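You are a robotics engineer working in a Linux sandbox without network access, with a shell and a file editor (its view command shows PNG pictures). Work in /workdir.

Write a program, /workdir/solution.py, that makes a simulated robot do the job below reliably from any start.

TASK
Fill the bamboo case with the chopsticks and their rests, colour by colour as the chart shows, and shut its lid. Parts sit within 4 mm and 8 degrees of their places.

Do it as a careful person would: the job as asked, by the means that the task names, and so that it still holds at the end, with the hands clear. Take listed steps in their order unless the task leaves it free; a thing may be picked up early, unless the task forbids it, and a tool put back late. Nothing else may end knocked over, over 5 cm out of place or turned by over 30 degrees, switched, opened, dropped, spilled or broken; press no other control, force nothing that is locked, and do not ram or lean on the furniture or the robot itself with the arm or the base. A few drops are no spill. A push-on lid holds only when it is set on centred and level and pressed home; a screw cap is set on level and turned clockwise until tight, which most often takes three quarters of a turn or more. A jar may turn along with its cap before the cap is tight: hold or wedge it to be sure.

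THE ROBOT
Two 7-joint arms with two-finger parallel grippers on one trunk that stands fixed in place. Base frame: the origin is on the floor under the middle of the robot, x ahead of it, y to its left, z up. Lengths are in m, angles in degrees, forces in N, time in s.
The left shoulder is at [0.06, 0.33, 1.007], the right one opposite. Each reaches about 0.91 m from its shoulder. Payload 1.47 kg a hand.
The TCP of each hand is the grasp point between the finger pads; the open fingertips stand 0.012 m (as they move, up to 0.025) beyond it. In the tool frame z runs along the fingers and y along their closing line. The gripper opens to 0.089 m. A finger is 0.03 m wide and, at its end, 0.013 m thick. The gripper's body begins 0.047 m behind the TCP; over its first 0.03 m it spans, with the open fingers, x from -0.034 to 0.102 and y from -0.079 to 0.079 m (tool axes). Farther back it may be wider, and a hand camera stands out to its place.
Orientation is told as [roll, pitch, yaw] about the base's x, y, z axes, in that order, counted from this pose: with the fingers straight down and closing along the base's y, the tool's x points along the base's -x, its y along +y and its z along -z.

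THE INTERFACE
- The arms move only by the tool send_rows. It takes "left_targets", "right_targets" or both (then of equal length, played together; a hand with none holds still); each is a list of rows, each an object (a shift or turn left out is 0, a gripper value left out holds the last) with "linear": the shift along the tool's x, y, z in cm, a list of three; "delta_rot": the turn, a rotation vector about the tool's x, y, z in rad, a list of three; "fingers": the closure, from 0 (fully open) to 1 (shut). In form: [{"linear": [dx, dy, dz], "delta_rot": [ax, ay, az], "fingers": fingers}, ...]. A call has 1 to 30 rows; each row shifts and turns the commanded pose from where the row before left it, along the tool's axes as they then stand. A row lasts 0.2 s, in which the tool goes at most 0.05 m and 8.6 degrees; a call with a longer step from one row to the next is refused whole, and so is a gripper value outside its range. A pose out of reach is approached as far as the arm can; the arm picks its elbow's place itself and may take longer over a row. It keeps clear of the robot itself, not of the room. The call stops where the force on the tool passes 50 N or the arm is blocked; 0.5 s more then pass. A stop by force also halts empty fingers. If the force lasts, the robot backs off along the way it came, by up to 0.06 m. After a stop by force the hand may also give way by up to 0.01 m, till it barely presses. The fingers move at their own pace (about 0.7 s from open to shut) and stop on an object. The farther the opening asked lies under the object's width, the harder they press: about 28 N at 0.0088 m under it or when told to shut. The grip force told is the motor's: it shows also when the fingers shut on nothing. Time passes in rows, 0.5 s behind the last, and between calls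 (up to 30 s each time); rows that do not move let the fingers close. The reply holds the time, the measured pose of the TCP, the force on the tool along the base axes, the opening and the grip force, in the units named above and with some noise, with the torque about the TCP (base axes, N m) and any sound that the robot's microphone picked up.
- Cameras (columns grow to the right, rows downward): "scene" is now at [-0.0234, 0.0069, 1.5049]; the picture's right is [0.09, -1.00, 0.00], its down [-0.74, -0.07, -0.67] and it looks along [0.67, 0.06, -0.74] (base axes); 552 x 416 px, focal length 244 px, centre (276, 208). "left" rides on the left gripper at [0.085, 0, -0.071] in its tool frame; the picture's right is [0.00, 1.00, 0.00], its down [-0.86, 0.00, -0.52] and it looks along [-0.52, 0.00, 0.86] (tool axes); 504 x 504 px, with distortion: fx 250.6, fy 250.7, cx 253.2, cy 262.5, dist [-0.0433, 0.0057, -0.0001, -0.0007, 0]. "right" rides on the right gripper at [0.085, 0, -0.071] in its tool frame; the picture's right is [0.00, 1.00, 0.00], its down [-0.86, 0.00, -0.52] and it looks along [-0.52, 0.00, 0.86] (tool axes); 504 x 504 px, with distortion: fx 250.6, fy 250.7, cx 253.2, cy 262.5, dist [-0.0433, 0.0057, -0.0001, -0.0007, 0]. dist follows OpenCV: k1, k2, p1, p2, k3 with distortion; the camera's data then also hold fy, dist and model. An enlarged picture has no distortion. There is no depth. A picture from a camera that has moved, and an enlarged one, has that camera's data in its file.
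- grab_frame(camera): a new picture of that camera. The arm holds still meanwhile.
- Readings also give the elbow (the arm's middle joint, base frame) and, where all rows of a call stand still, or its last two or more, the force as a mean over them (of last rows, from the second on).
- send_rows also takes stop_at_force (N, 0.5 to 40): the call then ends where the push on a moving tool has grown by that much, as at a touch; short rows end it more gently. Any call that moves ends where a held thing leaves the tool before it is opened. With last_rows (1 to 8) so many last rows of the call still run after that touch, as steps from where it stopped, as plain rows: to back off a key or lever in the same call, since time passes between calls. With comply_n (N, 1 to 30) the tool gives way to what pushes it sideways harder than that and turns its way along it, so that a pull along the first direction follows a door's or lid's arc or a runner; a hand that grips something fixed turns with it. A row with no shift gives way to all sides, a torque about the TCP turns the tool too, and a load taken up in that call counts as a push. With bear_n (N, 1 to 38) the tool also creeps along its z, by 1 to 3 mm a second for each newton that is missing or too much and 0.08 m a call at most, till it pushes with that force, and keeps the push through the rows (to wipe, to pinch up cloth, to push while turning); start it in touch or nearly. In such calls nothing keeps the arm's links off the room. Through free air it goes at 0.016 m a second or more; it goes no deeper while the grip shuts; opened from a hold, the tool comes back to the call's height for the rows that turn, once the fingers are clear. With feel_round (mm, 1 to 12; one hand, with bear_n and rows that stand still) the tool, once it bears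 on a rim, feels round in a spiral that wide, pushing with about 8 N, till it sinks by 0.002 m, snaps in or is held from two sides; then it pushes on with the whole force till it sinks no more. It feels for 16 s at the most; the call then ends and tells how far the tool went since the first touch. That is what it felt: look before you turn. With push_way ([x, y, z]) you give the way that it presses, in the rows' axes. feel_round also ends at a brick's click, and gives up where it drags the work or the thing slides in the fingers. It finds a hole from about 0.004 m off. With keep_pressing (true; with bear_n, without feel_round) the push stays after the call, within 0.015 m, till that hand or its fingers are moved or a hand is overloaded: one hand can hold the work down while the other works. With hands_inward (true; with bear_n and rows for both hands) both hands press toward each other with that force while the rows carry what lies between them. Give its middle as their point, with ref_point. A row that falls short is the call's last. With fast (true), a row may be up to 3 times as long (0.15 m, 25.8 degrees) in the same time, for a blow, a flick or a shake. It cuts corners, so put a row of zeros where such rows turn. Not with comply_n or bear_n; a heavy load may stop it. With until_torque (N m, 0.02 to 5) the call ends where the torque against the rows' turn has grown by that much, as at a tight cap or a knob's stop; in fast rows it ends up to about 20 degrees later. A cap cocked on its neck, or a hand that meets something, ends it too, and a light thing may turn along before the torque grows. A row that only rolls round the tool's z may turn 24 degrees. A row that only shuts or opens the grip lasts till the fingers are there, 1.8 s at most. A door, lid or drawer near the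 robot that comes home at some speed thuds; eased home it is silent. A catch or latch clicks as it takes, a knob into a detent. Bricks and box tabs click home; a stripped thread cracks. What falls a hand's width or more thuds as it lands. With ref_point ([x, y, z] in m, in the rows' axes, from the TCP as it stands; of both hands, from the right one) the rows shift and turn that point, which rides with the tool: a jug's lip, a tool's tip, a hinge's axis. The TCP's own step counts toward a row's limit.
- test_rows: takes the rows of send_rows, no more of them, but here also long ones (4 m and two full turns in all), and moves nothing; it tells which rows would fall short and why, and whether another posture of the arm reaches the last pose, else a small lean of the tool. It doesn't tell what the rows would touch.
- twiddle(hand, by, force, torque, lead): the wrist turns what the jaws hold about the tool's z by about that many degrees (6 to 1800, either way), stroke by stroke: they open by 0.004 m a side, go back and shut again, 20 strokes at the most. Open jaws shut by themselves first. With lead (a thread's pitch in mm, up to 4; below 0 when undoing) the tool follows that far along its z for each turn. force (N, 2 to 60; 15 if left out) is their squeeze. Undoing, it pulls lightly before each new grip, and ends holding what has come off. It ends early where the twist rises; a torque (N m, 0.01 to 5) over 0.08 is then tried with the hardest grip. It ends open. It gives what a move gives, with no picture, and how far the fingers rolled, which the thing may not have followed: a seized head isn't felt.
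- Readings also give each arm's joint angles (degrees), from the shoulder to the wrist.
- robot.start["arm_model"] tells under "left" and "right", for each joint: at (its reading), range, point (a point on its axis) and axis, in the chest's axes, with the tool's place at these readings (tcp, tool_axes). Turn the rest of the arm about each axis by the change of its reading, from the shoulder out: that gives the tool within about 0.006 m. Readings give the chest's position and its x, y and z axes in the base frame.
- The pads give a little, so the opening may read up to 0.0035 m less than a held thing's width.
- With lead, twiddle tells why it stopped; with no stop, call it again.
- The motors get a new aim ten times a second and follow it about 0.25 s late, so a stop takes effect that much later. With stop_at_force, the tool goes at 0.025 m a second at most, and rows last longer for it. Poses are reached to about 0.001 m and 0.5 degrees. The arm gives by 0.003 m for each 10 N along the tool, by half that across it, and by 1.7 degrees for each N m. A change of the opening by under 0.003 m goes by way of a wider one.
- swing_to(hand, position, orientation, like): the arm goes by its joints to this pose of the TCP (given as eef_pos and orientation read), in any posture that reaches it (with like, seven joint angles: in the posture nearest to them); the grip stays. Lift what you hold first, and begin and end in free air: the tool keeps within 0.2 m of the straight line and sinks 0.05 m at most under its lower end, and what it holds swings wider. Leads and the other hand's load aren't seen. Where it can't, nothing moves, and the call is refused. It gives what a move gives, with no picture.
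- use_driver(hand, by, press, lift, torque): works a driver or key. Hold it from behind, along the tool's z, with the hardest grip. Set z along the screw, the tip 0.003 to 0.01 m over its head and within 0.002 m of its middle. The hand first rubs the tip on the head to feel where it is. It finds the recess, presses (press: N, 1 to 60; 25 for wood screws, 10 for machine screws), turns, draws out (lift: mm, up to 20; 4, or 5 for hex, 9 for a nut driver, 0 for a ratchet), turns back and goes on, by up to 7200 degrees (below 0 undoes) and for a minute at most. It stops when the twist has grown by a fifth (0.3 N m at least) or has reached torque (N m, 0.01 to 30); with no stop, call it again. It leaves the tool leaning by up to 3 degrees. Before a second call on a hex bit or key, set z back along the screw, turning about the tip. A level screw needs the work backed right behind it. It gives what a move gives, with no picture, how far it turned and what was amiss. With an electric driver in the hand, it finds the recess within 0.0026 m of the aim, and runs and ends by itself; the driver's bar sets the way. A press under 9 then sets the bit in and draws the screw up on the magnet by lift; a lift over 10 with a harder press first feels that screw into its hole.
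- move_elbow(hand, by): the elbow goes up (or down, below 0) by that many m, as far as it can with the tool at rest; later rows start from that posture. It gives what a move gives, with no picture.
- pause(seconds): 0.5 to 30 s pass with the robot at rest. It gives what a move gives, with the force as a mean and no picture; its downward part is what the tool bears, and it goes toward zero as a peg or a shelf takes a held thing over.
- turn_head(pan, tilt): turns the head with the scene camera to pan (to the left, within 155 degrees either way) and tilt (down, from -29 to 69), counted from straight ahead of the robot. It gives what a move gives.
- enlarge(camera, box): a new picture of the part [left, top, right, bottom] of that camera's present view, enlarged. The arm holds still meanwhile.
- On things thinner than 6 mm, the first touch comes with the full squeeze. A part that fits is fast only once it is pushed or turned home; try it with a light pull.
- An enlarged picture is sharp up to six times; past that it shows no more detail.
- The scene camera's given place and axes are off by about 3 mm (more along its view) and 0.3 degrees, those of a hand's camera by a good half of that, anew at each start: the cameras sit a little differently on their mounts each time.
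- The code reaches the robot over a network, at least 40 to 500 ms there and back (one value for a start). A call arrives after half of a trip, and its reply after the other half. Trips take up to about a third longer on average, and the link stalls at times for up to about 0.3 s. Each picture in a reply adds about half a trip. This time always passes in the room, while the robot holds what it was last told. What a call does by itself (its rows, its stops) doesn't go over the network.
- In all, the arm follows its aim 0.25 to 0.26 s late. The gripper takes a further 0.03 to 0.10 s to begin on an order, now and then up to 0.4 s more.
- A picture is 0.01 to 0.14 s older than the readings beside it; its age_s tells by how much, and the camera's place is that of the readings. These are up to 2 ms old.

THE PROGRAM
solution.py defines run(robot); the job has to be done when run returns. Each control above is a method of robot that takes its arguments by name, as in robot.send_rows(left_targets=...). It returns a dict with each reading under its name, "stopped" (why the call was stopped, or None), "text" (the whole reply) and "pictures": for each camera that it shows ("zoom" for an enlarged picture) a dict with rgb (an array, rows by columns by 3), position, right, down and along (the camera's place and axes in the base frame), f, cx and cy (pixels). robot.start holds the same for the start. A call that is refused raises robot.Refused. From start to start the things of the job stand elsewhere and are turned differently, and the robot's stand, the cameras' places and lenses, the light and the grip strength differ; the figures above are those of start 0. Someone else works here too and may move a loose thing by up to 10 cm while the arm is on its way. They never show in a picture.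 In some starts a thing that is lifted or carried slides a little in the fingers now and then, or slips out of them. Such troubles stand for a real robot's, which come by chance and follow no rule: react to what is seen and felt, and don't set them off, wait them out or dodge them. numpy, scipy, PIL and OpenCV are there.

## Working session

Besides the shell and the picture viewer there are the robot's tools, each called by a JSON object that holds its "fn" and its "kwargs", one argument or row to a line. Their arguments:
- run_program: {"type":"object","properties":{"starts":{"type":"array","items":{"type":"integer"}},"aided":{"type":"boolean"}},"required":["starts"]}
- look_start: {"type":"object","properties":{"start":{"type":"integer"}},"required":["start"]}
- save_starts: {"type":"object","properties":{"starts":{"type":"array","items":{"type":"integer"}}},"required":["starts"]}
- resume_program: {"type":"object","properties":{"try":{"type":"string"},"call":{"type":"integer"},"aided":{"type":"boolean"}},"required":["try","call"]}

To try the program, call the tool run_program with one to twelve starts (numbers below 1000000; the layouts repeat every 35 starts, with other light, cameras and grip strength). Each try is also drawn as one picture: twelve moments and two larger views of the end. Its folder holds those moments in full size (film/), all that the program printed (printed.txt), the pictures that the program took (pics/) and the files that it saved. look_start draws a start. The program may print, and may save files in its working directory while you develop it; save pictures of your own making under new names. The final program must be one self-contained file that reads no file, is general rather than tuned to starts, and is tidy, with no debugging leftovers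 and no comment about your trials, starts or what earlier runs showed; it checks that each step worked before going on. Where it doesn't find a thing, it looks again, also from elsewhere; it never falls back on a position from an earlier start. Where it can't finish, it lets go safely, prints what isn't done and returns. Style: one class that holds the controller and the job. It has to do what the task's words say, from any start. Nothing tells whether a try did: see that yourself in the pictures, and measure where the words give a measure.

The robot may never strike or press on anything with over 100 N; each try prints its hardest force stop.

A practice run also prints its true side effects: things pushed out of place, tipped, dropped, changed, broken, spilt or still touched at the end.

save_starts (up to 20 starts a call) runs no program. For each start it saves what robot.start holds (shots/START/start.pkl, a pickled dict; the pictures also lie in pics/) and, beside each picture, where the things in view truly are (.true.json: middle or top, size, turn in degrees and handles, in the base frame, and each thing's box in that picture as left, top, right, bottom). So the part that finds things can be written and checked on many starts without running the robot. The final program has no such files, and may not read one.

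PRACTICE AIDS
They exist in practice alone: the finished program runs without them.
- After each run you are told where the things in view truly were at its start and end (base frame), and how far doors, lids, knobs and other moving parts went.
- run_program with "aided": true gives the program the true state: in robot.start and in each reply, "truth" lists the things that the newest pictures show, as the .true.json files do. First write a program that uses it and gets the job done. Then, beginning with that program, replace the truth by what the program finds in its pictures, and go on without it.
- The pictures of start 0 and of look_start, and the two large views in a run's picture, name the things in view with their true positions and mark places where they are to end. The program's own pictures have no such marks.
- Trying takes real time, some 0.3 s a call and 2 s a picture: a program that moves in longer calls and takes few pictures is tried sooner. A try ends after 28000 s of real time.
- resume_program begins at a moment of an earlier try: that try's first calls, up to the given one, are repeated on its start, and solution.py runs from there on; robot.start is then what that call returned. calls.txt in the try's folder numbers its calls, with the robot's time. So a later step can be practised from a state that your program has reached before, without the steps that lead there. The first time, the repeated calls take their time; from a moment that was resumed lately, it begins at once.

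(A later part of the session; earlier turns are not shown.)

```bash
cd /workdir && cat src/e_lid.py src/h_job.py dev_d.py
```

```text
    # ------------------------------------------------------------------ the lid

    def straddle(self, way, degrees, slant, skew, reach):
        """The hand's pose and opening with a side edge of the lid loosely between its fingers."""
        origin = self.from_case(self.lid_point(way.side * HALF_U, way.radius, LID_THICK / 2, degrees))
        inward, radial, normal = (self.case[1] @ v for v in (
            [-way.side, 0, 0], turn("x", -degrees) @ [0, -1, 0], turn("x", -degrees) @ UP))
        c, s = np.cos(np.radians(slant)), np.sin(np.radians(slant))
        # The opening changes by whole notches: a small change goes by way of a wider opening, and the lid would fall.
        opening = NOTCH * np.ceil((LID_THICK + 0.0075 + reach * abs(s) / c) / c / NOTCH)
        y, ahead = s * inward + c * normal, c * inward - s * normal
        z = np.cos(np.radians(skew)) * ahead - np.sin(np.radians(skew)) * radial
        x = np.cross(y, z)
        corner = origin + (reach + opening / 2 * abs(s)) * inward - reach * s / c / 2 * normal
        p = corner - fingertip(opening) * z - 0.0155 * np.tanh(20 * x @ ahead) * x
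        return (p, np.stack([way.facing * x, way.facing * y, z], 1)), opening

    def lid_stations(self, way):
        """Lid angle, hand pose and opening, from the open lid to just short of shut."""
        stations = []
        last = np.degrees((0.003 + LID_REACH / np.cos(np.radians(WEDGE)) / np.sin(np.radians(WEDGE))) / way.radius)
        for degrees in np.linspace(self.lid_angle, last, 30):
            t = np.clip((LID_OPEN - degrees) / 95, 0, 1)
            slant, skew = way.slant + t * (WEDGE - way.slant), way.skew + t * (way.last_skew - way.skew)
            stations.append((degrees, *self.straddle(way, degrees, slant, skew, LID_REACH)))
        return stations

    def lid_ways(self):
        balls = self.obstacles(lid=False)
        ways = []
        for hand, side, facing, radius, slant, skew, last_skew in product(
                HANDS, (-1, 1), (-1, 1), (0.18, 0.14), (0, -25, -40, -55), (0, 25, 50), (0, -30, 30)):
            way = Record(hand=hand, side=side, facing=facing, radius=radius, slant=slant, skew=skew, last_skew=last_skew)
            first = self.straddle(way, self.lid_angle, slant, skew, LID_REACH)[0]
            if self.posture(hand, first) is None:
                continue
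            stations = self.lid_stations(way)[::-3]
            arms = [self.posture(hand, pose) for _, pose, _ in stations] + [self.posture(hand, self.backed(first, 0.04))]
            if None not in arms:
                way.cost = max(arm.strain for arm in arms) + (slant / 50) ** 2 + (skew / 60) ** 2 + (last_skew / 40) ** 2 + (0.18 - radius) / 0.06
                ways.append(way)
        for way in sorted(ways, key=lambda way: way.cost):
            stations = self.lid_stations(way)
            if all(self.clearance(way.hand, pose, opening, balls) > 0.001 for _, pose, opening in stations):
                _, poses, openings = zip(*stations)
                approach = self.route(way.hand, self.aim[way.hand], self.backed(poses[0], 0.045), openings[0])
                if approach and self.in_reach(way.hand, approach + [*poses, self.backed(poses[-1], 0.06)]):
                    yield way, stations

    def lower_lid(self, way, stations):
        """Leads the lid down between the fingers, then draws the lower finger from under it."""
        hand, (_, first, opening) = way.hand, stations[0]
        log('lid', way)
        if not self.travel(hand, self.backed(first, 0.045), opening):
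            return
        free = self.move(hand, [first], step=0.01, touch=4)
        log('  in', self.reading['stopped'], self.reading[hand + '_contact_force'])
        for notch, stretch in groupby(stations[1:], key=lambda station: station[2]):
            poses = [pose for _, pose, _ in stretch]
            free = free and self.move(hand, poses, step=0.01, opening=None if notch == opening else notch, touch=10)
            opening = notch
            log('  arc', len(poses), np.round(1000 * (self.pose(hand)[0] - poses[-1][0]), 1), self.reading['stopped'], self.reading[hand + '_contact_force'], self.opening(hand))
        if free:
            out = self.case[1] @ [way.side * np.sin(np.radians(WEDGE)), 0, -np.cos(np.radians(WEDGE))]
            end = self.aim[hand][0] + 0.014 * out
            for _ in range(4):
                done = self.glide(hand, (end - self.aim[hand][0]) @ out * out, step=0.0005, touch=3)
                log('  out', done, self.reading[hand + '_contact_force'])
                if done:
                    break
                self.move(hand, [self.backed(self.aim[hand], 0.001)])
        self.move(hand, [self.backed(self.aim[hand], 0.06)], step=0.01)
        self.lid_angle = 0.0 if free else self.lid_angle

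    def sees_lid_shut(self):
        """Whether the scene camera shows the lid lying on the rim. The case may have given way a little."""
        for hand in HANDS:
            self.park(hand)
        scene = [self.overview()]
        pose = self.fit(scene, self.lid_outline, self.lid_pose(0.0), (0.01, 0.01, 0, 0.05, 0, 0.05), COARSE[1:] + FINE)
        log('  shut?', '%.2f' % self.match(scene, self.lid_outline, pose), np.round(1000 * self.to_case(pose[0]), 1), np.round(np.degrees(rotvec(self.case[1].T @ pose[1])), 1))
        return self.match(scene, self.lid_outline, pose) > 0.65 and angle_between(pose[1], level_axes(pose[1][:, 0])) < LID_SHUT

    def shut_lid(self):
        for attempt in range(4):
            for hand in HANDS:
                self.park(hand)
            choice = next(islice(self.lid_ways(), attempt, None), None) if self.lid_angle > 20 else None
            if choice is None:
                break
            self.lower_lid(*choice)
            if self.sees_lid_shut():
                return
            self.lid_angle = LID_OPEN
            self.regain_case()
        if self.lid_angle > LID_SHUT:
            raise RuntimeError("the lid won't shut")


    # ------------------------------------------------------------------ looking round

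    def views(self, target, distance, count, hands=None, varied=False):
        """Pictures of the target from so many different places, taken by the nearest hand that can."""
        for hand in hands or sorted(HANDS, key=lambda hand: np.linalg.norm(self.shoulder[hand] - target)):
            spots = self.viewpoints(hand, target, distance, (20, 40) if varied else (20,))
            yaw = self.heading(hand, self.aim[hand])[1]
            chosen = [min(spots, key=lambda spot: spot.lean + abs(spot.yaw - yaw) / 4)] if spots else []
            while 0 < len(chosen) < min(count, len(spots)):
                chosen.append(max(spots, key=lambda spot: min(
                    np.linalg.norm(spot.eye - other.eye) + (0.003 if varied else -0.0005) * angle_between(spot.pose[1], other.pose[1])
                    for other in chosen)))
            pictures = [self.snap(hand) for spot in sorted(chosen, key=lambda spot: spot.yaw) if self.travel(hand, spot.pose, WIDE)]
            if pictures:
                return pictures
        return []

    def overview(self):
        """The sharp scene picture of the work and the chart."""
        x, y, _ = self.case[0]
        return self.panorama([(x + ahead, y + side, self.table + height) for ahead, height in ((-0.25, 0), (0.35, 0.2)) for side in (-0.45, 0.45)])

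    def regain_case(self):
        """Finds the case and its lid anew, from afar and then closely. Gives the pictures."""
        log('    REGAIN CASE')
        before = self.case[0]
        for _ in range(3):
            for hand in HANDS:
                self.park(hand)
            scene = self.overview()
            if self.track_case([scene], FINE, 0.003) or self.spot_case(scene):
                self.spot_lid([scene])
                pictures = [scene] + self.views(self.from_case([0, -0.02, 0.01]), 0.25, 2)
                if self.track_case(pictures, FINE, 0.003):
                    self.spot_lid(pictures)
                    self.home = self.home + self.case[0] - before
                    return pictures
        raise RuntimeError("the case can't be found")

    def find_case(self):
        pan, tilt = self.robot.start["head pan, tilt"]
        for swing in 0, 30, -30:
            if swing:
                self.reading = self.robot.turn_head(pan=pan + swing, tilt=tilt)
            if self.spot_case(self.panorama()):
                self.table = self.case[0][2]
                return
        raise RuntimeError("the case can't be found")

    def calibrate(self, scene):
        """Learns from views of the case how the cameras sit on their mounts, and the height of the table."""
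        pictures = [scene]
        for hand in HANDS:
            pictures += self.views(self.from_case([0, -0.02, 0.01]), 0.27, 4, hands=[hand], varied=True)
        for radii in COARSE[1:], FINE[1:]:
            self.case = self.fit(pictures, self.case_outline, self.case, (0.02, 0.02, 0.01, 0, 0, 0.1), radii, calibrate=True)
        self.table = self.case[0][2]
        shares = [self.match([picture], self.case_outline, self.case) for picture in pictures]
        log('calibrated', np.round(shares, 2), np.round(1000 * self.case[0], 1), {c: np.round(1000 * m, 1) for c, m in self.mounts.items()})
        return min(shares[1:], default=0) > 0.6

    def read_chart(self, scene):
        _, chart = self.spot_chart(scene)
        for side in () if chart else (0.3, 0.0, -0.3):
            for picture in self.views(self.case[0] + [0.1, side, 0.1], 0.3, 4, varied=True):
                chart = chart or self.spot_chart(picture)[1]
            if chart:
                break
        else:
            if not chart:
                raise RuntimeError("the chart can't be read")
        order, (x, y, _) = chart
        self.far_edge = x - 0.02
        board = np.stack(np.broadcast_arrays(x, y + np.arange(-0.34, 0.45, 0.03)[:, None], self.table + np.arange(0, 0.28, 0.03)), -1)
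        self.fixtures.append(self.balls(board, 0.025))
        # Of a pair, the stick with less room beside it goes in first.
        self.slots = [Record(kind=kind, colour=colour, v=(2 - row) * ROW_PITCH + side * first * PAIR_HALF, part=None)
                      for row, (colour, first) in enumerate(zip(order, (1, 1, 1, 1, -1)))
                      for kind, side in (("chopstick", 1), ("chopstick", -1), ("rest", 0))]
        log('chart', order, x, y)

    def confirm(self, part):
        """Looks at the part from close by. Tells whether it is there, or can't be seen from there."""
        guess, mark = part.pose, self.hallmark(part.kind, part.pose)
        log('  CLOSER')
        pictures = [picture for picture in self.views(mark, 0.22, 2) if self.shows(picture, part.kind, guess)]
        if pictures and not self.spot_part(part, pictures, guess[0], 0.06, 0.55):
            log('  MIRAGE', part.colour, part.kind, guess[0])
            part.mirages.append(guess)
        return part.pose is not None

    def find_parts(self, parts, pictures):
        """Seeks the lost ones among the parts in the pictures, and looks more closely where these leave a doubt."""
        middle = np.array([self.far_edge - 0.3, self.case[0][1]])
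        for part in sorted((part for part in parts if not part.pose), key=lambda part: part.colour == "black"):
            for _ in range(2):
                if not 0 < self.spot_part(part, pictures, middle, np.array([0.3, 0.55]), 0.5) < DOUBTFUL or self.confirm(part):
                    break
            if part.pose: log('  known', part.colour, part.kind, np.round(part.pose[0], 3), part.roll, self.err(part, part.pose))
        return all(part.pose for part in parts)

    def search(self, parts, near):
        """Looks for lost parts: first near the given place, then for all loose parts all over the table."""
        x, y, _ = self.case[0]
        places = [(x + ahead, y + side) for ahead in (-0.05, -0.2, 0.1) for side in (0.27, -0.27, 0.0)]
        log('  SEARCH', [(part.colour, part.kind) for part in parts if not part.pose], near)
        if self.find_parts(parts, self.views(np.array([*near[:2], self.table]), 0.27, 2)):
            return
        scene = self.regain_case()[0]
        if self.find_parts(parts, [scene]):
            return
        for place in places:
            pictures = self.views(np.array([*place, self.table]), 0.27, 2)
            self.drop_mirages(pictures)
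            if self.find_parts(self.loose_parts(), pictures + [scene]):
                return

    def loose_parts(self):
        return [part for part in self.parts if all(slot.part is not part for slot in self.slots)]

    def drop_mirages(self, pictures):
        """Forgets the parts whose places the pictures show empty."""
        for part in self.loose_parts():
            if part.pose and any(self.in_sight(picture, self.part_balls(part)[:, :3] + 0.004 * UP).all() for picture in pictures):
                if self.fit_part(part, pictures, part.pose, part.roll).share < 0.3:
                    log('  GONE', part.colour, part.kind)
                    part.pose = None

    def survey(self):
        for hand in HANDS:
            self.unfold(hand)
        self.find_case()
        for _ in range(3):
            scene = self.overview()
            self.mounts = {camera: np.zeros(6) for camera in self.mounts}
            if self.track_case([scene], FINE, 0.005) or self.spot_case(scene):
                self.spot_lid([scene])
                if not self.slots:
                    self.read_chart(scene)
                if self.calibrate(scene):
                    break
            for hand in HANDS:
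                self.park(hand)
        else:
            raise RuntimeError("the cameras don't agree on where the case is")
        self.home = self.case[0]
        pictures = [scene]
        for side in -0.27, 0.27:
            pictures += self.views(self.case[0] + [-0.02, side, 0], 0.3, 2)
        self.spot_lid(pictures)
        if not self.find_parts(self.parts, pictures):
            self.search(self.parts, self.case[0])
        rails = np.vstack([line((x, -0.02, 0.003), (x, 0.02, 0.003), 0.004) for x in (-RACK_RAIL, RACK_RAIL)])
        self.fixtures += [self.balls(part.pose[0] + rails @ part.pose[1].T, 0.003) for part in self.parts if part.pose and self.is_racked(part)]

    # ------------------------------------------------------------------ the job

    def is_seated(self, seen, slot, slack):
        """Whether a part, as it was seen, sits in the slot: neither end lies aside, or up on a wall."""
        (p, R), (q, S) = seen.pose, self.seat(slot)
        half, stray = (STICK_HALF, 0.004) if slot.kind == "chopstick" else (REST_HALF[0], 0.0045)
        middle, way = (p - q) @ S, half * R[:, 0] @ S
        if seen.roll or (slot.kind == "chopstick" and way[0] < 0):
            return False
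        _, aside, high = np.array([1, abs(middle[1]), middle[2]]) + abs(way)
        return abs(middle[:2]).max() < 0.003 * slack and aside < stray * slack and high < (0.0045 if slot.kind == "chopstick" else 0.003)

    def candidates(self, slot, near):
        """The loose parts that suit the slot. Lost ones are sought, first near the given place."""
        parts = [part for part in self.loose_parts() if (part.kind, part.colour) == (slot.kind, slot.colour)]
        if not all(part.pose for part in parts):
            self.search(parts, near)
        return [part for part in parts if part.pose]

    def fill(self, slot):
        """Brings a part of the slot's kind and colour to sit in it."""
        last, stuck = None, False
        for attempt in range(12):
            parts = self.candidates(slot, self.pose(last.hand)[0] if last else self.case[0])
            for part in parts:
                if self.is_seated(part, slot, 1.5 if stuck else 1.0 if attempt < 3 else 1.3):
                    slot.part, part.pose = part, self.seat(slot)
                    log('  SEATED')
                    return
            if not parts or self.reading["clock"] > PATIENCE:
                return
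            parts = [part for part in parts if self.in_case(part.pose[0]) or (last and part is last.part)] or parts
            seat = self.seat(slot)
            plans = [plan for plan in (self.plan_next(part, seat) for part in parts) if plan]
            if plans:
                last = max(plans, key=lambda plan: (plan.seat is not seat, plan.cost))
                plan = last; log(slot.colour, slot.kind, '%.3f' % slot.v, plan.hand, 'cost %.1f' % plan.cost, plan.grip.name, 'pitch %.0f' % np.degrees(np.arcsin(plan.grip.pose[1][0, 2])), 'rolls', plan.pick.roll, plan.drop.roll, 'direct' if plan.seat is seat else 'STOPOVER', 'clock', self.reading['clock'], '%.0f' % (time.time() - T0), 'droop %.3f' % self.droop(plan.hand))
                self.carry_out(last)
            elif not stuck:
                self.confirm(parts[0])
            elif not self.make_room(parts[0], slot):
                return
            stuck = not plans

    def carry_out(self, plan):
        """Moves the part as planned, and looks how it lies then."""
        hand, part = plan.hand, plan.part
        if self.droop(hand) > 0.03 or part.failures:
            self.park(hand)
        if self.take(plan) and self.put(plan):
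            hover = self.aim[hand]
            self.examine(hand, part, [hover, self.aside(hand, part, hover, self.opening(hand))])

    def make_room(self, part, slot):
        """Shifts the case so that the part can be brought to its slot. Tells whether there was a way."""
        shift = self.plan_room(part, slot)
        log('  ROOM', shift)
        if shift is not None:
            self.slide_case(shift)
        return shift is not None

    def inspect(self):
        """Looks over the filled case and takes back the slots whose parts aren't seen in them."""
        def borne_out(slot, pictures):
            seen = self.fit_part(slot.part, pictures, self.seat(slot), 0)
            log('  inspect', slot.colour, slot.kind, '%.2f' % seen.share, np.round(1000 * (seen.pose[0] - self.seat(slot)[0]) @ self.case[1], 1), np.round(np.degrees(rotvec(self.case[1].T @ seen.pose[1])), 1), self.err(slot.part, self.seat(slot)))
            return seen.share > 0.5 and self.is_seated(seen, slot, 1.5)

        pictures = [picture for u in (-0.09, 0.06) for picture in self.views(self.from_case([u, -0.02, 0.01]), 0.22, 2)]
        if not (pictures and self.track_case(pictures)):
            pictures = self.regain_case()
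        for slot in self.slots:
            if slot.part and not borne_out(slot, pictures) and not borne_out(slot, self.views(slot.part.pose[0], 0.19, 3) or pictures):
                slot.part.pose, slot.part = None, None

    def pack(self):
        for _ in range(3):
            for slot in self.slots:
                if not slot.part:
                    self.fill(slot)
            self.inspect()
            missing = ["%s %s" % (slot.colour, slot.kind) for slot in self.slots if not slot.part]
            if not missing:
                return
        raise RuntimeError("not in its place: " + ", ".join(missing))

    def withdraw(self):
        """Lets go of what the hands hold and takes them away from the work."""
        for hand in HANDS:
            if self.held[hand]:
                self.set_down(hand)
        for hand in HANDS if self.case else ():
            if not self.is_parked(hand):
                self.move(hand, [self.backed(self.aim[hand], 0.04, 0.08)], touch=15)
                self.park(hand)

    def do_job(self):
        """Does the job. After a bump it draws back, looks anew and goes on."""
        for _ in range(4):
            try:
                self.withdraw()
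                if self.home is None:
                    self.survey()
                else:
                    self.regain_case()
                self.pack()
                self.shut_lid()
                print("Done: the case is packed and its lid is shut.")
                return
            except (InterruptedError, RuntimeError, self.robot.Refused) as error:
                trouble = error
                log('TROUBLE', error)
            if not isinstance(trouble, InterruptedError):
                break
        with suppress(InterruptedError, self.robot.Refused):
            self.withdraw()
        log('NOT DONE', trouble)
        print("Not done: %s. %d of %d parts are packed and the lid isn't shut."
              % (trouble, len(self.parts) - len(self.loose_parts()), len(self.parts)))


import time, traceback, pickle
_DUMP = open('dump.pkl', 'wb')
T0 = time.time()
_LOG = open('log.txt', 'w')
def log(*a):
    print(*a, file=_LOG, flush=True)

def sound(r):
    return [l for l in r['text'].split('\n') if 'heard' in l.lower()]

class Dev(CasePacker):
    things = []
    count = 0
    def snap(self, camera):
        r = self.robot.grab_frame(camera=camera)
        t = r.get('truth') or []
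        self.things = t['things'] if isinstance(t, dict) else t
        p = self.picture(camera, r["pictures"][camera])
        pickle.dump(dict(n=self.count, camera=camera, eye=p.eye, hand=p.hand, case=self.case, table=self.table, mounts=dict(self.mounts), lid=self.lid_angle,
                         parts=[(q.kind, q.colour, q.pose, q.roll, q.in_hand if self.held.get(camera) is q else None) for q in self.parts], things=self.things), _DUMP); _DUMP.flush()
        log('      #%d' % self.count); self.count += 1
        return p
    def err(self, part, pose):
        name = part.colour + (' chopstick' if part.kind == 'chopstick' else ' chopstick rest')
        c = [t for t in self.things if t['name'] == name]
        if not c: return ''
        t = min(c, key=lambda t: np.linalg.norm(np.array(t['centre']) - pose[0]))
        y = np.degrees(np.arctan2(pose[1][1, 0], pose[1][0, 0]))
        return 'TRUE-est %s yaw %.1f tilt %s z %s' % (np.round(1000 * (np.array(t['centre']) - pose[0]) @ level_axes(pose[1][:, 0]), 1), (t['yaw'] - y + 90) % 180 - 90, t['tilt'], t['foot_top_z'])

def run(robot):
    np.set_printoptions(suppress=True, linewidth=250)
    try:
        Dev(robot).do_job()
    except Exception:
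        log(traceback.format_exc())
    log('END %.0f' % (time.time() - T0))
```

```bash
cd /workdir && cat src/f_see.py
```

```text
    # ------------------------------------------------------------------ pictures

    def picture(self, camera, data):
        """A picture with its camera's data and, for each pixel, how like wood and each colour it is."""
        rgb = cv2.GaussianBlur(np.asarray(data["rgb"], np.float32), (0, 0), 0.6)
        r, g, b = np.moveaxis(np.log(rgb + 6), 2, 0)
        grey = (2 - (abs(r - g - 0.03) + abs(g - b - 0.03)) / 0.22).clip(0, 1)
        like = {"wood": r - b, "black": 0.6 * grey * ((np.median(g[::4, ::4]) - g).clip(0) + (r - b + 0.1).clip(0, 0.2)),
                "red": (r - g - 0.6 * abs(g - b) - 0.15).clip(0), "yellow": (g - b - 1.2 * abs(r - g) - 0.17).clip(0),
                "green": 1.5 * (g - np.maximum(r, b) - 0.02).clip(0), "blue": 1.5 * (b - np.maximum(r, g) - 0.13).clip(0)}
        return Record(camera=camera, rgb=rgb, like=like, light=0.12 * (r + g + b), eye=np.array(data["position"], float),
                      axes=np.array([data["right"], data["down"], data["along"]], float).T,
                      focal=np.array([data["f"], data.get("fy", data["f"])]), centre=np.array([data["cx"], data["cy"]]),
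                      lens=data.get("dist", [0] * 5), hand=(self.pose(camera), self.opening(camera)) if camera in HANDS else None)

    def snap(self, camera):
        return self.picture(camera, self.robot.grab_frame(camera=camera)["pictures"][camera])

    def panorama(self, points=None):
        """The scene camera's picture, three times enlarged and made sharp round the points."""
        whole = self.robot.grab_frame(camera="scene")["pictures"]["scene"]
        size = np.array(np.shape(whole["rgb"])[1::-1])
        canvas = cv2.resize(np.float32(whole["rgb"]), None, fx=3, fy=3, interpolation=cv2.INTER_CUBIC)
        if points is not None:
            pixels, tile = self.project(self.picture("scene", whole), points), size // 3
            low, high = np.clip(pixels.min(0), 0, size - tile), np.clip(pixels.max(0) - tile, 0, size - tile)
            counts = np.ceil(np.maximum(high - low, 0) / (tile - 4)).astype(int) + 1
            for corner in product(*(np.linspace(a, b, n) if n > 1 else [(a + b) / 2] for a, b, n in zip(low, high, counts))):
                box = [int(v) for v in (*corner, *(corner + tile))]
                zoom = self.robot.enlarge(camera="scene", box=box)["pictures"]["zoom"]
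                scale = 3 * whole["f"] / zoom["f"]
                shift = [3 * whole[c] - scale * (zoom[c] - 0.5) - 0.5 for c in ("cx", "cy")]
                warp = np.column_stack([scale * np.eye(2), shift])
                left, top, right, bottom = 3 * np.array(box) + [2, 2, -2, -2]
                sharp = cv2.warpAffine(np.float32(zoom["rgb"]), warp, (right, bottom), flags=cv2.INTER_CUBIC,
                                       borderMode=cv2.BORDER_REPLICATE)[top:, left:]
                region = canvas[top:bottom, left:right]
                region[:] = sharp * np.median((region + 1) / (sharp.clip(0) + 1))
        return self.picture("scene", {**whole, "rgb": canvas.clip(0, 255), **{key: 3 * whole[key] for key in ("f", "cx", "cy")}})

    def station(self, picture):
        """The camera's place and axes, put right by what is known of its mount."""
        mount = self.mounts[picture.camera]
        return picture.eye + picture.axes @ mount[:3], picture.axes @ cv2.Rodrigues(mount[3:])[0]

    def project(self, picture, points):
        eye, axes = self.station(picture)
        local = (np.asarray(points, float) - eye) @ axes
        x, y = np.moveaxis(local[..., :2] / np.maximum(local[..., 2:], 0.01), -1, 0).clip(-2, 2)
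        k1, k2, p1, p2, k3 = picture.lens
        r2 = x * x + y * y
        gain = 1 + r2 * (k1 + r2 * (k2 + r2 * k3)) + 2 * (p1 * y + p2 * x)
        return picture.centre + picture.focal * np.stack([x * gain + p2 * r2, y * gain + p1 * r2], -1)

    @staticmethod
    def sample(image, pixels):
        at = np.float32(pixels - 0.5)
        return cv2.remap(image, at[..., 0], at[..., 1], cv2.INTER_LINEAR, borderMode=cv2.BORDER_REPLICATE)

    def in_sight(self, picture, points):
        """Which points lie in the picture, hidden neither by the case and its lid's frame nor by the camera's own hand."""
        eye = self.station(picture)[0]
        pixels = self.project(picture, points)
        seen = ((pixels > 6) & (pixels < np.array(picture.rgb.shape[1::-1]) - 6)).all(1)
        seen &= np.linalg.norm(points - eye, axis=1) < 0.0025 * picture.focal[0]
        solids = [(self.case, CASE_BOXES), (self.lid_pose(self.lid_angle), LID_BARS)]
        if picture.hand:
            pose, opening = picture.hand
            tip, pad = fingertip(opening), opening / 2 + 0.0007
            boxes = [[-0.036, 0.036, -0.07, 0.07, -0.1, -0.045]]
            for side in (-1, 1):
                boxes.append([-0.017, 0.017, *sorted((side * pad, side * (pad + 0.015))), tip - 0.06, tip + 0.001])
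                boxes.append([-0.02, 0.02, *sorted((side * (pad + 0.004), side * (pad + 0.05))), -0.05, tip - 0.03])
            solids.append((pose, np.array(boxes)))
        for (p, R), boxes in solids:
            seen &= ~crosses((points - p) @ R, (eye - p) @ R, boxes)
        return seen

    # ------------------------------------------------------------------ outlines
    # An outline is a list of (points, tangents, outward directions, colour inside, half width) in the
    # thing's axes, as seen from an eye that is given in those axes. An edge has no width, a thin shaft has.

    def case_outline(self, eye):
        """The edges between the case's wood and its lining or the table, save where a part hides them."""
        balls = np.vstack([np.zeros((0, 4))] + [self.part_balls(part)[::2] for part in self.parts if part.pose])
        screens = self.to_case(balls[:, :3]) - eye
        u, v, bar = HALF_U - WALL, HALF_V - WALL, 0.003
        ends = [DIVIDER_U + bar, RAILS_U[0] - bar, RAILS_U[0] + bar, RAILS_U[1] - bar, RAILS_U[1] + bar, u]
        rings = [(-HALF_U, HALF_U, -HALF_V, HALF_V, 1, 0.0, (RIM, RIM, None, RIM))]
        rings += [(ends[i], ends[i + 1], -v, v, -1, FLOOR, (RIM, right, RIM, left))
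                  for i, left, right in ((0, DIVIDER_TOP, None), (2, None, None), (4, None, RIM))]
        rings += [(POCKET_U - POCKET_HALF[0], POCKET_U + POCKET_HALF[0], row - POCKET_HALF[1], row + POCKET_HALF[1],
                   -1, FLOOR, (POCKET_TOP,) * 4) for row in ROW_PITCH * np.arange(-2, 3)]
        outline = []
        for u0, u1, v0, v1, sense, foot, tops in rings:
            corners = np.array([(u0, v0, 0), (u1, v0, 0), (u1, v1, 0), (u0, v1, 0)])
            for a, b, top in zip(corners, np.roll(corners, -1, 0), tops):
                along = unit(b - a)
                outward = sense * np.cross(along, UP)
                height = foot if (eye - a) @ outward > 0 else top
                if height is not None:
                    points = line(a + 0.005 * along, b - 0.005 * along, 0.01) + height * UP
                    beside = (screens ** 2).sum(1) - (unit(points - eye) @ screens.T) ** 2
                    outline.append((points[(beside > (balls[:, 3] + 0.003) ** 2).all(1)], along, outward, "wood", 0.0))
        return outline

    @staticmethod
    def lid_outline(eye):
        """From within: the three free edges. From without: those edges of the frame's face that look away."""
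        outline, without = [], eye[2] > 0
        for inset, sense in ((0.0, 1), (LID_FRAME, -1))[:1 + without]:
            u, near, far = HALF_U - inset, -inset, inset - LID_LENGTH
            corners = np.array([(-u, near, 0), (-u, far, 0), (u, far, 0), (u, near, 0), (-u, near, 0)])
            for a, b in zip(corners, corners[1:4 + without]):
                outward = sense * np.cross(unit(b - a), UP)
                faces = (eye - a) @ outward > 0
                if not (faces and without):
                    points = line(a + 0.1 * (b - a), b - 0.1 * (b - a), 0.012) + LID_THICK * (faces or without) * UP
                    outline.append((points, b - a, outward, "wood", 0.0))
        return outline

    @staticmethod
    def rest_outline(colour, roll):
        """The border of the face that looks up: the glaze mirrors too much on the others."""
        a, half, h = REST_HALF - 0.0002
        t = np.linspace(-1, 1, 13)
        rims = [np.column_stack(np.broadcast_arrays(a * t, y, z)) @ turn("x", roll).T
                for y in (-half, half) for z in (-h, h - SADDLE * (1 - t * t))]
        near, far = sorted(sorted(rims, key=lambda rim: -rim[0, 2])[:2], key=lambda rim: rim[0, 1])
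        x, y, _ = np.eye(3)
        outline = [(rim[1:-1], rim[2:] - rim[:-2], side * y, colour, 0.0) for rim, side in ((near, -1), (far, 1))]
        return outline + [(np.linspace(near[i], far[i], 8)[1:-1], y, end * x, colour, 0.0) for i, end in ((0, -1), (-1, 1))]

    def part_outline(self, part, roll, eye):
        if part.kind == "rest":
            return self.rest_outline(part.colour, roll)
        x = np.array([1.0, 0.0, 0.0])
        toward = unit(eye * [0, 1, 1])
        across = np.cross(x, toward)
        shaft = line((0.004 - STICK_HALF) * x, (BAND_START - 0.004) * x, 0.005)
        band = line((BAND_START + 0.004) * x, (STICK_HALF - 0.004) * x, 0.005)
        spread = np.linspace(-0.3, 0.3, 3)[:, None] * across
        butt = STICK_HALF * x + BUTT_RADIUS * (spread + np.sign(STICK_HALF - eye[0]) * 0.8 * toward)
        outline = [(band + side * BUTT_RADIUS * across, x, side * across, part.colour, 0.0) for side in (-1, 1)]
        outline += [(shaft, x, across, "wood", stick_radius(shaft[:, :1])), (butt, across, x, part.colour, 0.0),
                    (BAND_START * x + BUTT_RADIUS * (spread + toward), across, -x, part.colour, 0.0)]
        point_stands_out = part.pose and not self.in_case(part.pose[0])
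        return outline + [(POINT_RADIUS * spread - STICK_HALF * x, across, -x, "wood", 0.0)] * bool(point_stands_out)

    # ------------------------------------------------------------------ fitting outlines to pictures

    def edges(self, picture, outline, pose, radius):
        """Seeks the picture's edges within the radius of the outline. Gives the points of the outline that
        are in sight, their image's gradient across the edge, and how many pixels off the edge lies (or nan)."""
        p, R = pose
        eye = self.station(picture)[0]
        pieces = outline((eye - p) @ R)
        local, tangents, outward, half = (np.vstack([np.broadcast_to(piece[i], piece[0].shape) for piece in pieces]) for i in (0, 1, 2, 4))
        colours = np.array([piece[3] for piece in pieces for _ in piece[0]])
        points = p + local @ R.T
        seen = self.in_sight(picture, points + 0.0015 * unit(eye - points))
        points, tangents, outward, colours = points[seen], tangents[seen] @ R.T, outward[seen] @ R.T, colours[seen]
        if not seen.any():
            return Record(points=points, colours=colours, gradient=points, miss=np.zeros(0))
        pixels = self.project(picture, points)
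        motion = (self.project(picture, points[:, None] + 1e-4 * np.eye(3)) - pixels[:, None]) / 1e-4
        along = unit(np.einsum("nk,nkj->nj", tangents, motion))
        normal = along[:, ::-1] * [1, -1]
        normal *= np.sign(np.einsum("nk,nkj,nj->n", outward, motion, normal))[:, None]
        gradient = np.einsum("nkj,nj->nk", motion, normal)
        steps = np.linspace(-1, 1, 41)
        scale = np.linalg.norm(gradient, axis=1, keepdims=True)
        offsets, half = np.maximum(radius * scale, 2.0) * steps, half[seen, :1] * scale

        def drop(image, span, shift=0.0):
            return sum(sign * self.sample(image, pixels[:, None] + (offsets + shift - sign * span)[..., None] * normal[:, None]
                                          + side * along[:, None]) for sign in (-1, 1) for side in (-1, 0, 1)) / 3

        gate = sum(drop(picture.like[colour], 2.0) * (colours == colour)[:, None] for colour in set(colours))
        gate = np.maximum(gate, drop(picture.light, 2.0) * (colours != "wood")[:, None])
        strength = np.linalg.norm(drop(picture.rgb, 0.8), axis=2) * np.clip((gate - 0.02) / 0.12, 0, 1)
        strength *= np.clip(gate, 0.05, 1) ** (1 if radius > 0.002 else 0)
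        if half.any():
            ridge = (drop(picture.like["wood"], 1.5, half) - drop(picture.like["wood"], 1.5, -half)).clip(0) / 2
            gate, strength = np.where(half > 0, ridge, gate), np.where(half > 0, 100 * ridge ** 2 + ridge * 10, strength)
        best = (np.sqrt(strength) * np.exp(-0.5 * steps ** 2)).argmax(1)[:, None]
        peak, at = (np.take_along_axis(values, best, 1) for values in (strength, offsets))
        weights = np.maximum(strength - 0.6 * peak, 0) * (abs(offsets - at) < 1.5) + 1e-9
        found = (np.take_along_axis(gate, best, 1) > 0.06) & (peak > 0.5) & (abs(steps[best]) < 1)
        miss = np.where(found[:, 0], (weights * offsets).sum(1) / weights.sum(1), np.nan)
        return Record(points=points, colours=colours, gradient=gradient, miss=miss)

    def fit(self, pictures, outline, pose, leeway, radii, calibrate=False):
        """Moves the pose, within its leeway (m and rad, own axes), till the outline lies on the pictures' edges.
        Each of the radii is a round that seeks the edges so far off. To calibrate, the mounts move too."""
        cameras = sorted(self.mounts) if calibrate else []
        leeway = np.r_[leeway, [v for camera in cameras for v in MOUNT_LEEWAY]] + 1e-7
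        total = np.r_[np.zeros(6), [v for camera in cameras for v in self.mounts[camera]]]
        for radius in radii:
            p, R = pose
            rows, misses, scales = [], [], []
            for picture in pictures:
                edges = self.edges(picture, outline, pose, radius)
                points, gradient, miss = edges.points, edges.gradient, edges.miss
                eye, axes = self.station(picture)
                row = [gradient @ R, np.cross(points - p, gradient) @ R]
                for camera in cameras:
                    row += [-(camera == picture.camera) * v @ axes for v in (gradient, np.cross(points - eye, gradient))]
                found = ~np.isnan(miss)
                rows.append(np.hstack(row)[found])
                misses.append(miss[found])
                scales.append(np.maximum(0.3 * radius * np.linalg.norm(gradient[found], axis=1), 0.5))
            J, miss, scale = np.vstack(rows) * leeway, np.concatenate(misses), np.concatenate(scales)
            step = np.zeros(len(leeway))
            for widen in (3, 2, 1, 1, 1):
                weight = 1 / ((widen * scale) ** 2 + (miss - J @ step) ** 2)
                step = np.linalg.solve((J.T * weight) @ J + np.eye(len(step)), J.T @ (weight * miss) - total / leeway)
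            step *= leeway
            total += step
            pose = p + R @ step[:3], R @ cv2.Rodrigues(step[3:6])[0]
            self.mounts.update(zip(cameras, total[6:].reshape(-1, 6).copy()))
        return pose

    def match(self, pictures, outline, pose, doubt=0.0):
        """The share of the outline that the pictures bear out, for the colour that fares worst.
        Where little of it is in sight, the share leans toward the doubt."""
        found = [self.edges(picture, outline, pose, 0.0015) for picture in pictures]
        good = np.concatenate([abs(edges.miss) < np.maximum(0.001 * np.linalg.norm(edges.gradient, axis=1), 1.0) for edges in found])
        groups = [np.concatenate([edges.colours == colour for edges in found]) for colour in {piece[3] for piece in outline(UP)}]
        return min((good[group].sum() + doubt * max(16 - group.sum(), 0)) / max(group.sum(), 16) for group in groups)

    def lid_pose(self, degrees):
        """The lid's axes: x along the hinge, y from the free edge to the hinge, z out of its outer face."""
        return self.from_case([0, HINGE_V, HINGE_Z]), self.case[1] @ turn("x", -degrees)
```

```bash
cd /workdir && cat src/g_find.py; cat sm.py
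```

```text
    # ------------------------------------------------------------------ finding things

    def scan(self, picture, pattern, low, high, height, cell, degrees, count):
        """The level poses within an area, best first, at which the picture as seen from above shows the pattern."""
        xs, ys = (np.arange(a, b, cell) for a, b in zip(low, high))
        pixels = self.project(picture, np.stack(np.broadcast_arrays(xs[:, None], ys, height), -1))
        pad = int(0.25 / cell)
        views = {colour: np.pad(cv2.GaussianBlur(self.sample(picture.like[colour], pixels), (0, 0), 0.7), pad, mode="edge")
                 for colour, *_ in pattern}

        def mean(colour, stroke, yaw):
            points = line(stroke[:2], stroke[2:], 8 * cell / MM) * MM @ turn("z", yaw)[:2, :2].T
            cells = pad + np.round(points / cell).astype(int)
            return sum(views[colour][i:i + len(xs), k:k + len(ys)] for i, k in cells) / len(cells)

        best, yaws = np.zeros((2, len(xs), len(ys)), np.float32)
        for yaw in range(0, 360, degrees):
            score = 1.0
            for colour, stroke, *flanks in pattern:
                contrast = mean(colour, stroke, yaw) - reduce(np.maximum, (mean(colour, flank, yaw) for flank in flanks))
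                score = score * contrast.clip(0.02, 0.8)
            yaws[score > best] = yaw
            best = np.maximum(best, score)
        best = best ** (1 / len(pattern)) * ((pixels > 0) & (pixels < picture.rgb.shape[1::-1])).all(2)
        peaks = np.argwhere((best == cv2.dilate(best, np.ones((7, 7)))) & (best > 0.04))
        return [(best[i, k], (np.array([xs[i], ys[k], height]), turn("z", yaws[i, k])))
                for i, k in sorted(peaks, key=lambda peak: -best[tuple(peak)])[:count]]

    def spot_case(self, picture):
        """Seeks the case anywhere ahead, at any table height while that isn't known. Tells whether it was found."""
        heights = [self.table] if self.table else np.arange(0.6, 0.92, 0.04)
        guesses = [guess for height in heights
                   for guess in self.scan(picture, CASE_PATTERN, (0.2, -0.7), (1.0, 0.7), height + RIM, 0.006, 4, 3)]
        best = 0.45, self.case
        for (_, (p, R)), flip in product(sorted(guesses, key=lambda guess: -guess[0])[:4], (0, 180)):
            self.case = p - RIM * UP, R @ turn("z", flip)
            for radii in (COARSE, FINE):
                self.case = self.fit([picture], self.case_outline, self.case, (0.03, 0.03, 0 if self.table else 0.03, 0, 0, 0.1), radii)
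            best = max(best, (self.match([picture], self.case_outline, self.case), self.case), key=lambda result: result[0])
        self.place_case(best[1])
        return best[0] > 0.45

    def track_case(self, pictures, radii=FINE[1:], leeway=0.0003):
        """Trims the case's pose. Tells whether the pictures, the last above all, agree with it."""
        pose = self.fit(pictures, self.case_outline, self.case, (leeway, leeway, 0, 0, 0, 5 * leeway), radii)
        log('    case', np.round(1000 * self.to_case(pose[0]), 1), '%.2f' % angle_between(pose[1], self.case[1]), '%.2f' % self.match(pictures[-1:], self.case_outline, pose, 1.0))
        if self.match(pictures[-1:], self.case_outline, pose, doubt=1.0) < 0.55:
            return False
        self.place_case(pose)
        return True

    def place_case(self, pose):
        self.case = pose
        for slot in self.slots:
            if slot.part:
                slot.part.pose = self.seat(slot)

    def spot_lid(self, pictures):
        """Notes how far the lid stands open, if the pictures show it. Most often it leans on its stop."""
        shares, before = {}, self.lid_angle
        for self.lid_angle in np.arange(LID_OPEN, -1, -1):
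            shares[self.lid_angle] = self.match(pictures, self.lid_outline, self.lid_pose(self.lid_angle))
            if shares[LID_OPEN] > 0.5:
                break
        best = max(shares, key=shares.get)
        log('    lid', best, '%.2f' % shares[best])
        self.lid_angle = best if shares[best] > 0.35 else before

    def colour_at(self, kind, pictures, pose):
        """The colour that the pictures show where a part of this kind would have its own, or None."""
        p, R = pose
        xs = np.linspace(BAND_START + 0.005, STICK_HALF - 0.005, 12) if kind == "chopstick" else np.linspace(-0.018, 0.018, 12)
        points = p + xs[:, None] * R[:, 0] + (0.001 if kind == "chopstick" else 0.006) * UP
        seen = np.concatenate([self.in_sight(picture, points) for picture in pictures])
        samples = {colour: np.concatenate([self.sample(picture.like[colour], self.project(picture, points[None]))[0] for picture in pictures])
                   for colour in COLOURS}
        likeness = {colour: np.percentile(samples[colour][seen], 70) if seen.any() else 0.0 for colour in COLOURS}
        best = max(COLOURS, key=likeness.get)
        return best if likeness[best] > 0.08 else None

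    def stands_out(self, picture, pose):
        """How well a black rest at this pose is set off all round. A shadow or a piece of a bar is not."""
        p, R = pose
        corners = p + (np.array(list(product((-1, 1), repeat=3))) * (REST_HALF - 0.001 * UP)) @ R.T
        hull = cv2.convexHull(np.float32(self.project(picture, corners)))[:, 0]
        span = max(0.0025 * picture.focal[0] / np.linalg.norm(p - picture.eye), 2.0)
        contrasts = []
        for a, b in zip(hull, np.roll(hull, -1, 0)):
            outward = span * unit((b - a)[::-1] * [1, -1])
            outward *= np.sign(outward @ (a - hull.mean(0)))
            border = line(a, b, span)[None]
            dark, light = (self.sample(image, border - outward) - self.sample(image, border + outward) for image in (picture.like["black"], picture.light))
            contrasts.extend(np.maximum(dark, 0.7 * abs(light))[0, 1:-1])
        return np.percentile(contrasts or [0.0], 15)

    def band_shift(self, part, pictures, pose):
        """How far along the stick's line its coloured band lies from where this pose has it."""
        p, R = pose
        xs = np.arange(-0.05, 0.181, MM)
        points = p + xs[:, None] * R[:, 0] + np.array([-0.0015, 0, 0.0015])[:, None, None] * R[:, 1]
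        seen = np.array([self.in_sight(picture, points[1] + 0.004 * UP) for picture in pictures])
        likeness = np.array([self.sample(picture.like[part.colour], self.project(picture, points)).max(0) for picture in pictures])
        on_band = seen & (xs > BAND_START) & (xs < STICK_HALF)
        level = max(np.percentile(likeness[on_band], 70), 0.08) if on_band.any() else np.inf
        votes = (((likeness / level).clip(0, 1) - 0.45) * seen).sum(0)
        shifts = np.arange(-0.05, 0.051, MM)
        at = xs - shifts[:, None]
        pattern = np.select([at < BAND_START - 0.03, at < BAND_START, at < STICK_HALF, at < STICK_HALF + 0.01], [0, -1, 1, -0.5])
        return shifts[(pattern @ votes - 20 * abs(shifts)).argmax()]

    def fit_part(self, part, pictures, pose, roll, radii=FINE):
        """The part's pose near the given one, and the share of its outline that the pictures bear out."""
        outline = partial(self.part_outline, part, roll)
        sights = unit((np.array([picture.eye for picture in pictures]) - pose[0]) @ pose[1] * [0, 1, 1])
        depth = (sights @ sights.T).min() < np.cos(np.radians(12))
        leeway = (0.01, 0.01, 0.005 * depth, 0, 0.05 * depth, 0.1) if part.kind == "chopstick" else (0.01, 0.01, 0.0005, 0, 0, 0.3)
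        pose = self.fit(pictures, outline, pose, leeway, radii)
        shift = self.band_shift(part, pictures, pose) if part.kind == "chopstick" else 0.0
        if abs(shift) > 0.0035:
            pose = self.fit(pictures, outline, (pose[0] + shift * pose[1][:, 0], pose[1]), leeway, FINE)
        share = self.match(pictures, outline, pose) * (1 if self.colour_at(part.kind, pictures, pose) == part.colour else 0.4)
        if (part.kind, part.colour) == ("rest", "black") and not self.in_case(pose[0]):
            contrasts = [self.stands_out(picture, pose) for picture in pictures if self.shows(picture, part.kind, pose)]
            share *= np.clip(np.mean(contrasts or [0.0]) / 0.09, 0, 1)
        return Record(share=share, pose=pose, roll=roll)

    def best_stance(self, part, pictures, guess):
        """Tries the ways in which a part may lie that the first picture shows at the guess, the usual way first."""
        eye, (p, R) = self.station(pictures[0])[0], guess
        if part.kind == "chopstick":
            stances = [(self.table + height, 0) for height in (STICK_Z, BUTT_RADIUS, RIM + 0.002)]
        else:
            floors = [self.ground([p])[0]]
            floors += [self.table + height for height in (FLOOR, STICK_Z + BUTT_RADIUS) if floors[0] > self.table]
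            stances = [(floor + REST_HALF[2], roll) for roll, floor in product((0, 90, 180, 270), floors)]
        best = None
        for height, roll in stances:
            pose = eye + (p - eye) * (height - eye[2]) / (p[2] - eye[2]), R
            result = self.fit_part(part, pictures, pose, roll, (0.007,) + FINE)
            result.share -= 0.08 * (roll != 0)
            best = result if best is None or result.share > best.share else best
            if best.share > 0.85 or best.share < 0.15 or len(pictures) == 1:
                break
        return best

    def spot_part(self, part, pictures, middle, reach, need):
        """Seeks a part round a place, wherever no other part is known to lie. Gives how well it is borne out, or 0."""
        def taken(pose):
            return any(self.coincide((part.kind, pose), (other.kind, other.pose)) for other in self.parts if other is not part and other.pose)

        stick = part.kind == "chopstick"
        pattern = [(colour or part.colour, *strokes) for colour, *strokes in (STICK_PATTERN if stick else REST_PATTERN)]
        area = middle[:2] - reach, middle[:2] + reach, self.table + (STICK_Z if stick else REST_HALF[2])
        best = Record(share=need, pose=None, roll=0)
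        for picture in pictures:
            guesses = (guess for _, guess in self.scan(picture, pattern, *area, 0.002, 2 if stick else 10, 60))
            for guess in islice((guess for guess in guesses if not taken(guess) and self.shows(picture, part.kind, guess)), 4):
                others = [other for other in pictures if other is not picture and self.shows(other, part.kind, guess)]
                others.sort(key=lambda other: np.linalg.norm(other.eye - guess[0]))
                result = self.best_stance(part, [picture] + others[:3], guess)
                result.share = result.share if others else min(result.share - 0.1, DOUBTFUL - 0.01)
                result.share -= 0.25 * any(self.coincide((part.kind, result.pose), (part.kind, pose)) for pose in part.mirages)
                log('      guess', part.colour, part.kind, np.round(result.pose[0], 3), '%.2f' % result.share, result.roll, len(others))
                best = result if result.share > best.share and not taken(result.pose) else best
                if best.share > 0.75:
                    break
            if best.share > 0.75:
                break
        part.pose, part.roll = best.pose, best.roll
        return best.share if best.pose else 0.0

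    @staticmethod
    def hallmark(kind, pose):
        """The middle of a part's coloured piece."""
        return pose[0] + (kind == "chopstick") * (BAND_START + STICK_HALF) / 2 * pose[1][:, 0]

    def shows(self, picture, kind, pose):
        return self.in_sight(picture, self.hallmark(kind, pose)[None] + 0.008 * UP)[0]

    def coincide(self, one, other):
        """Whether the coloured pieces of two parts, each given as its kind and pose, are the same piece."""
        along, across, _ = abs((self.hallmark(*one) - self.hallmark(*other)) @ level_axes(other[1][1][:, 0]))
        if one[0] == other[0] == "chopstick":
            parallel = one[1][1][:, 0] @ other[1][1][:, 0] > 0.998
            return along < (0.2 if parallel else 0.055) and across < 0.007
        return along < 0.025 and across < 0.011

    def spot_chart(self, picture):
        """Seeks the chart's column of five swatches. Gives their colours from the hinge on, and the column's place."""
        cell, (x, y, _) = 0.002, self.case[0]
        ys, zs = np.arange(y - 0.6, y + 0.6, cell), self.table + np.arange(0.45, -0.15, -cell)
        wall = np.stack(np.broadcast_arrays(x + 0.35, ys, zs[:, None]), -1)
        pixels = self.project(picture, wall)
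        views = {colour: cv2.blur(self.sample(like, pixels), (7, 3)) for colour, like in picture.like.items()}
        best = 0.06, None
        for pitch, slant in product(np.arange(0.024, 0.052, 0.0015) / cell, np.linspace(-0.3, 0.3, 7)):
            def at(view, rows):
                return np.roll(view, (-round(rows * pitch), -round(rows * pitch * slant)), (0, 1))

            contrasts = np.array([views[c] - np.maximum(at(views[c], -0.5), at(views[c], 0.5)) for c in COLOURS])
            swatches = contrasts.max(0).clip(0, 0.3) * (np.minimum(at(views["wood"], -0.5), at(views["wood"], 0.5)) > 0.35)
            score = np.prod([at(swatches, row) for row in range(-2, 3)], 0) ** 0.2
            spot = np.unravel_index(score.argmax(), score.shape)
            order = [COLOURS[at(contrasts.argmax(0), row)[spot]] for row in range(-2, 3)] if score[spot] > best[0] else []
            if len(set(order)) == len(COLOURS):
                eye = self.station(picture)[0]
                best = score[spot], (order, eye + (wall[spot] - eye) * (self.table + CHART_MIDDLE - eye[2]) / (wall[spot][2] - eye[2]))
        return best
# summary of a run's logs
import re,sys,glob,numpy as np
def vs(l): return [np.array([float(x) for x in m.replace(',',' ').split()]) for m in re.findall(r'\[([-\d., e+]+)\]',l)]
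for f in sorted(glob.glob(f'runs/{sys.argv[1]}_start*/log.txt')):
    L=[l.rstrip() for l in open(f) if not l.startswith('      ')]; s=f.split('start')[1].split('/')[0]; o=[]; cur=None; n=0
    for i,l in enumerate(L):
        if re.match(r'(red|yellow|green|blue|black) ',l):
            w=l.split(); new=w[0]+w[1][0]+w[2]
            if new==cur: o.append('again:'+w[0]+w[1][0]+('/stop' if 'STOPOVER' in prev else ''))
            cur=new; prev=l; n=0
        if l.startswith('    lifted'): n=-1
        if l.startswith('    creep') and n<0:
            n-=1
            if n==-3: o.append('feel:'+cur)
        if l.startswith('    examine') and 'TRUE' in l:
            v=vs(l); top=v[-1][1]
            if n<0 and top>0.7645: o.append('HIGH:'+cur)
            if n==0 and (np.linalg.norm(v[0])>6 or float(l.split()[3])<0.55): o.append('MOVED?:'+cur)
        for k in ('SLIPPED','PUT BACK','NO ROUTE','MOVE FAILED','SEARCH','REGAIN','CLOSER','SOUND','GONE','ROOM','DRAG','Traceback','NOT DONE','MIRAGE','OUT OF REACH','TROUBLE'):
            if k in l: o.append(k)
    out=[]
    for x in o:
        if out and out[-1][0]==x: out[-1][1]+=1
        else: out.append([x,1])
    print(s,L[-1],' '.join(x+('*%d'%k if k>1 else '') for x,k in out)[:500])
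```

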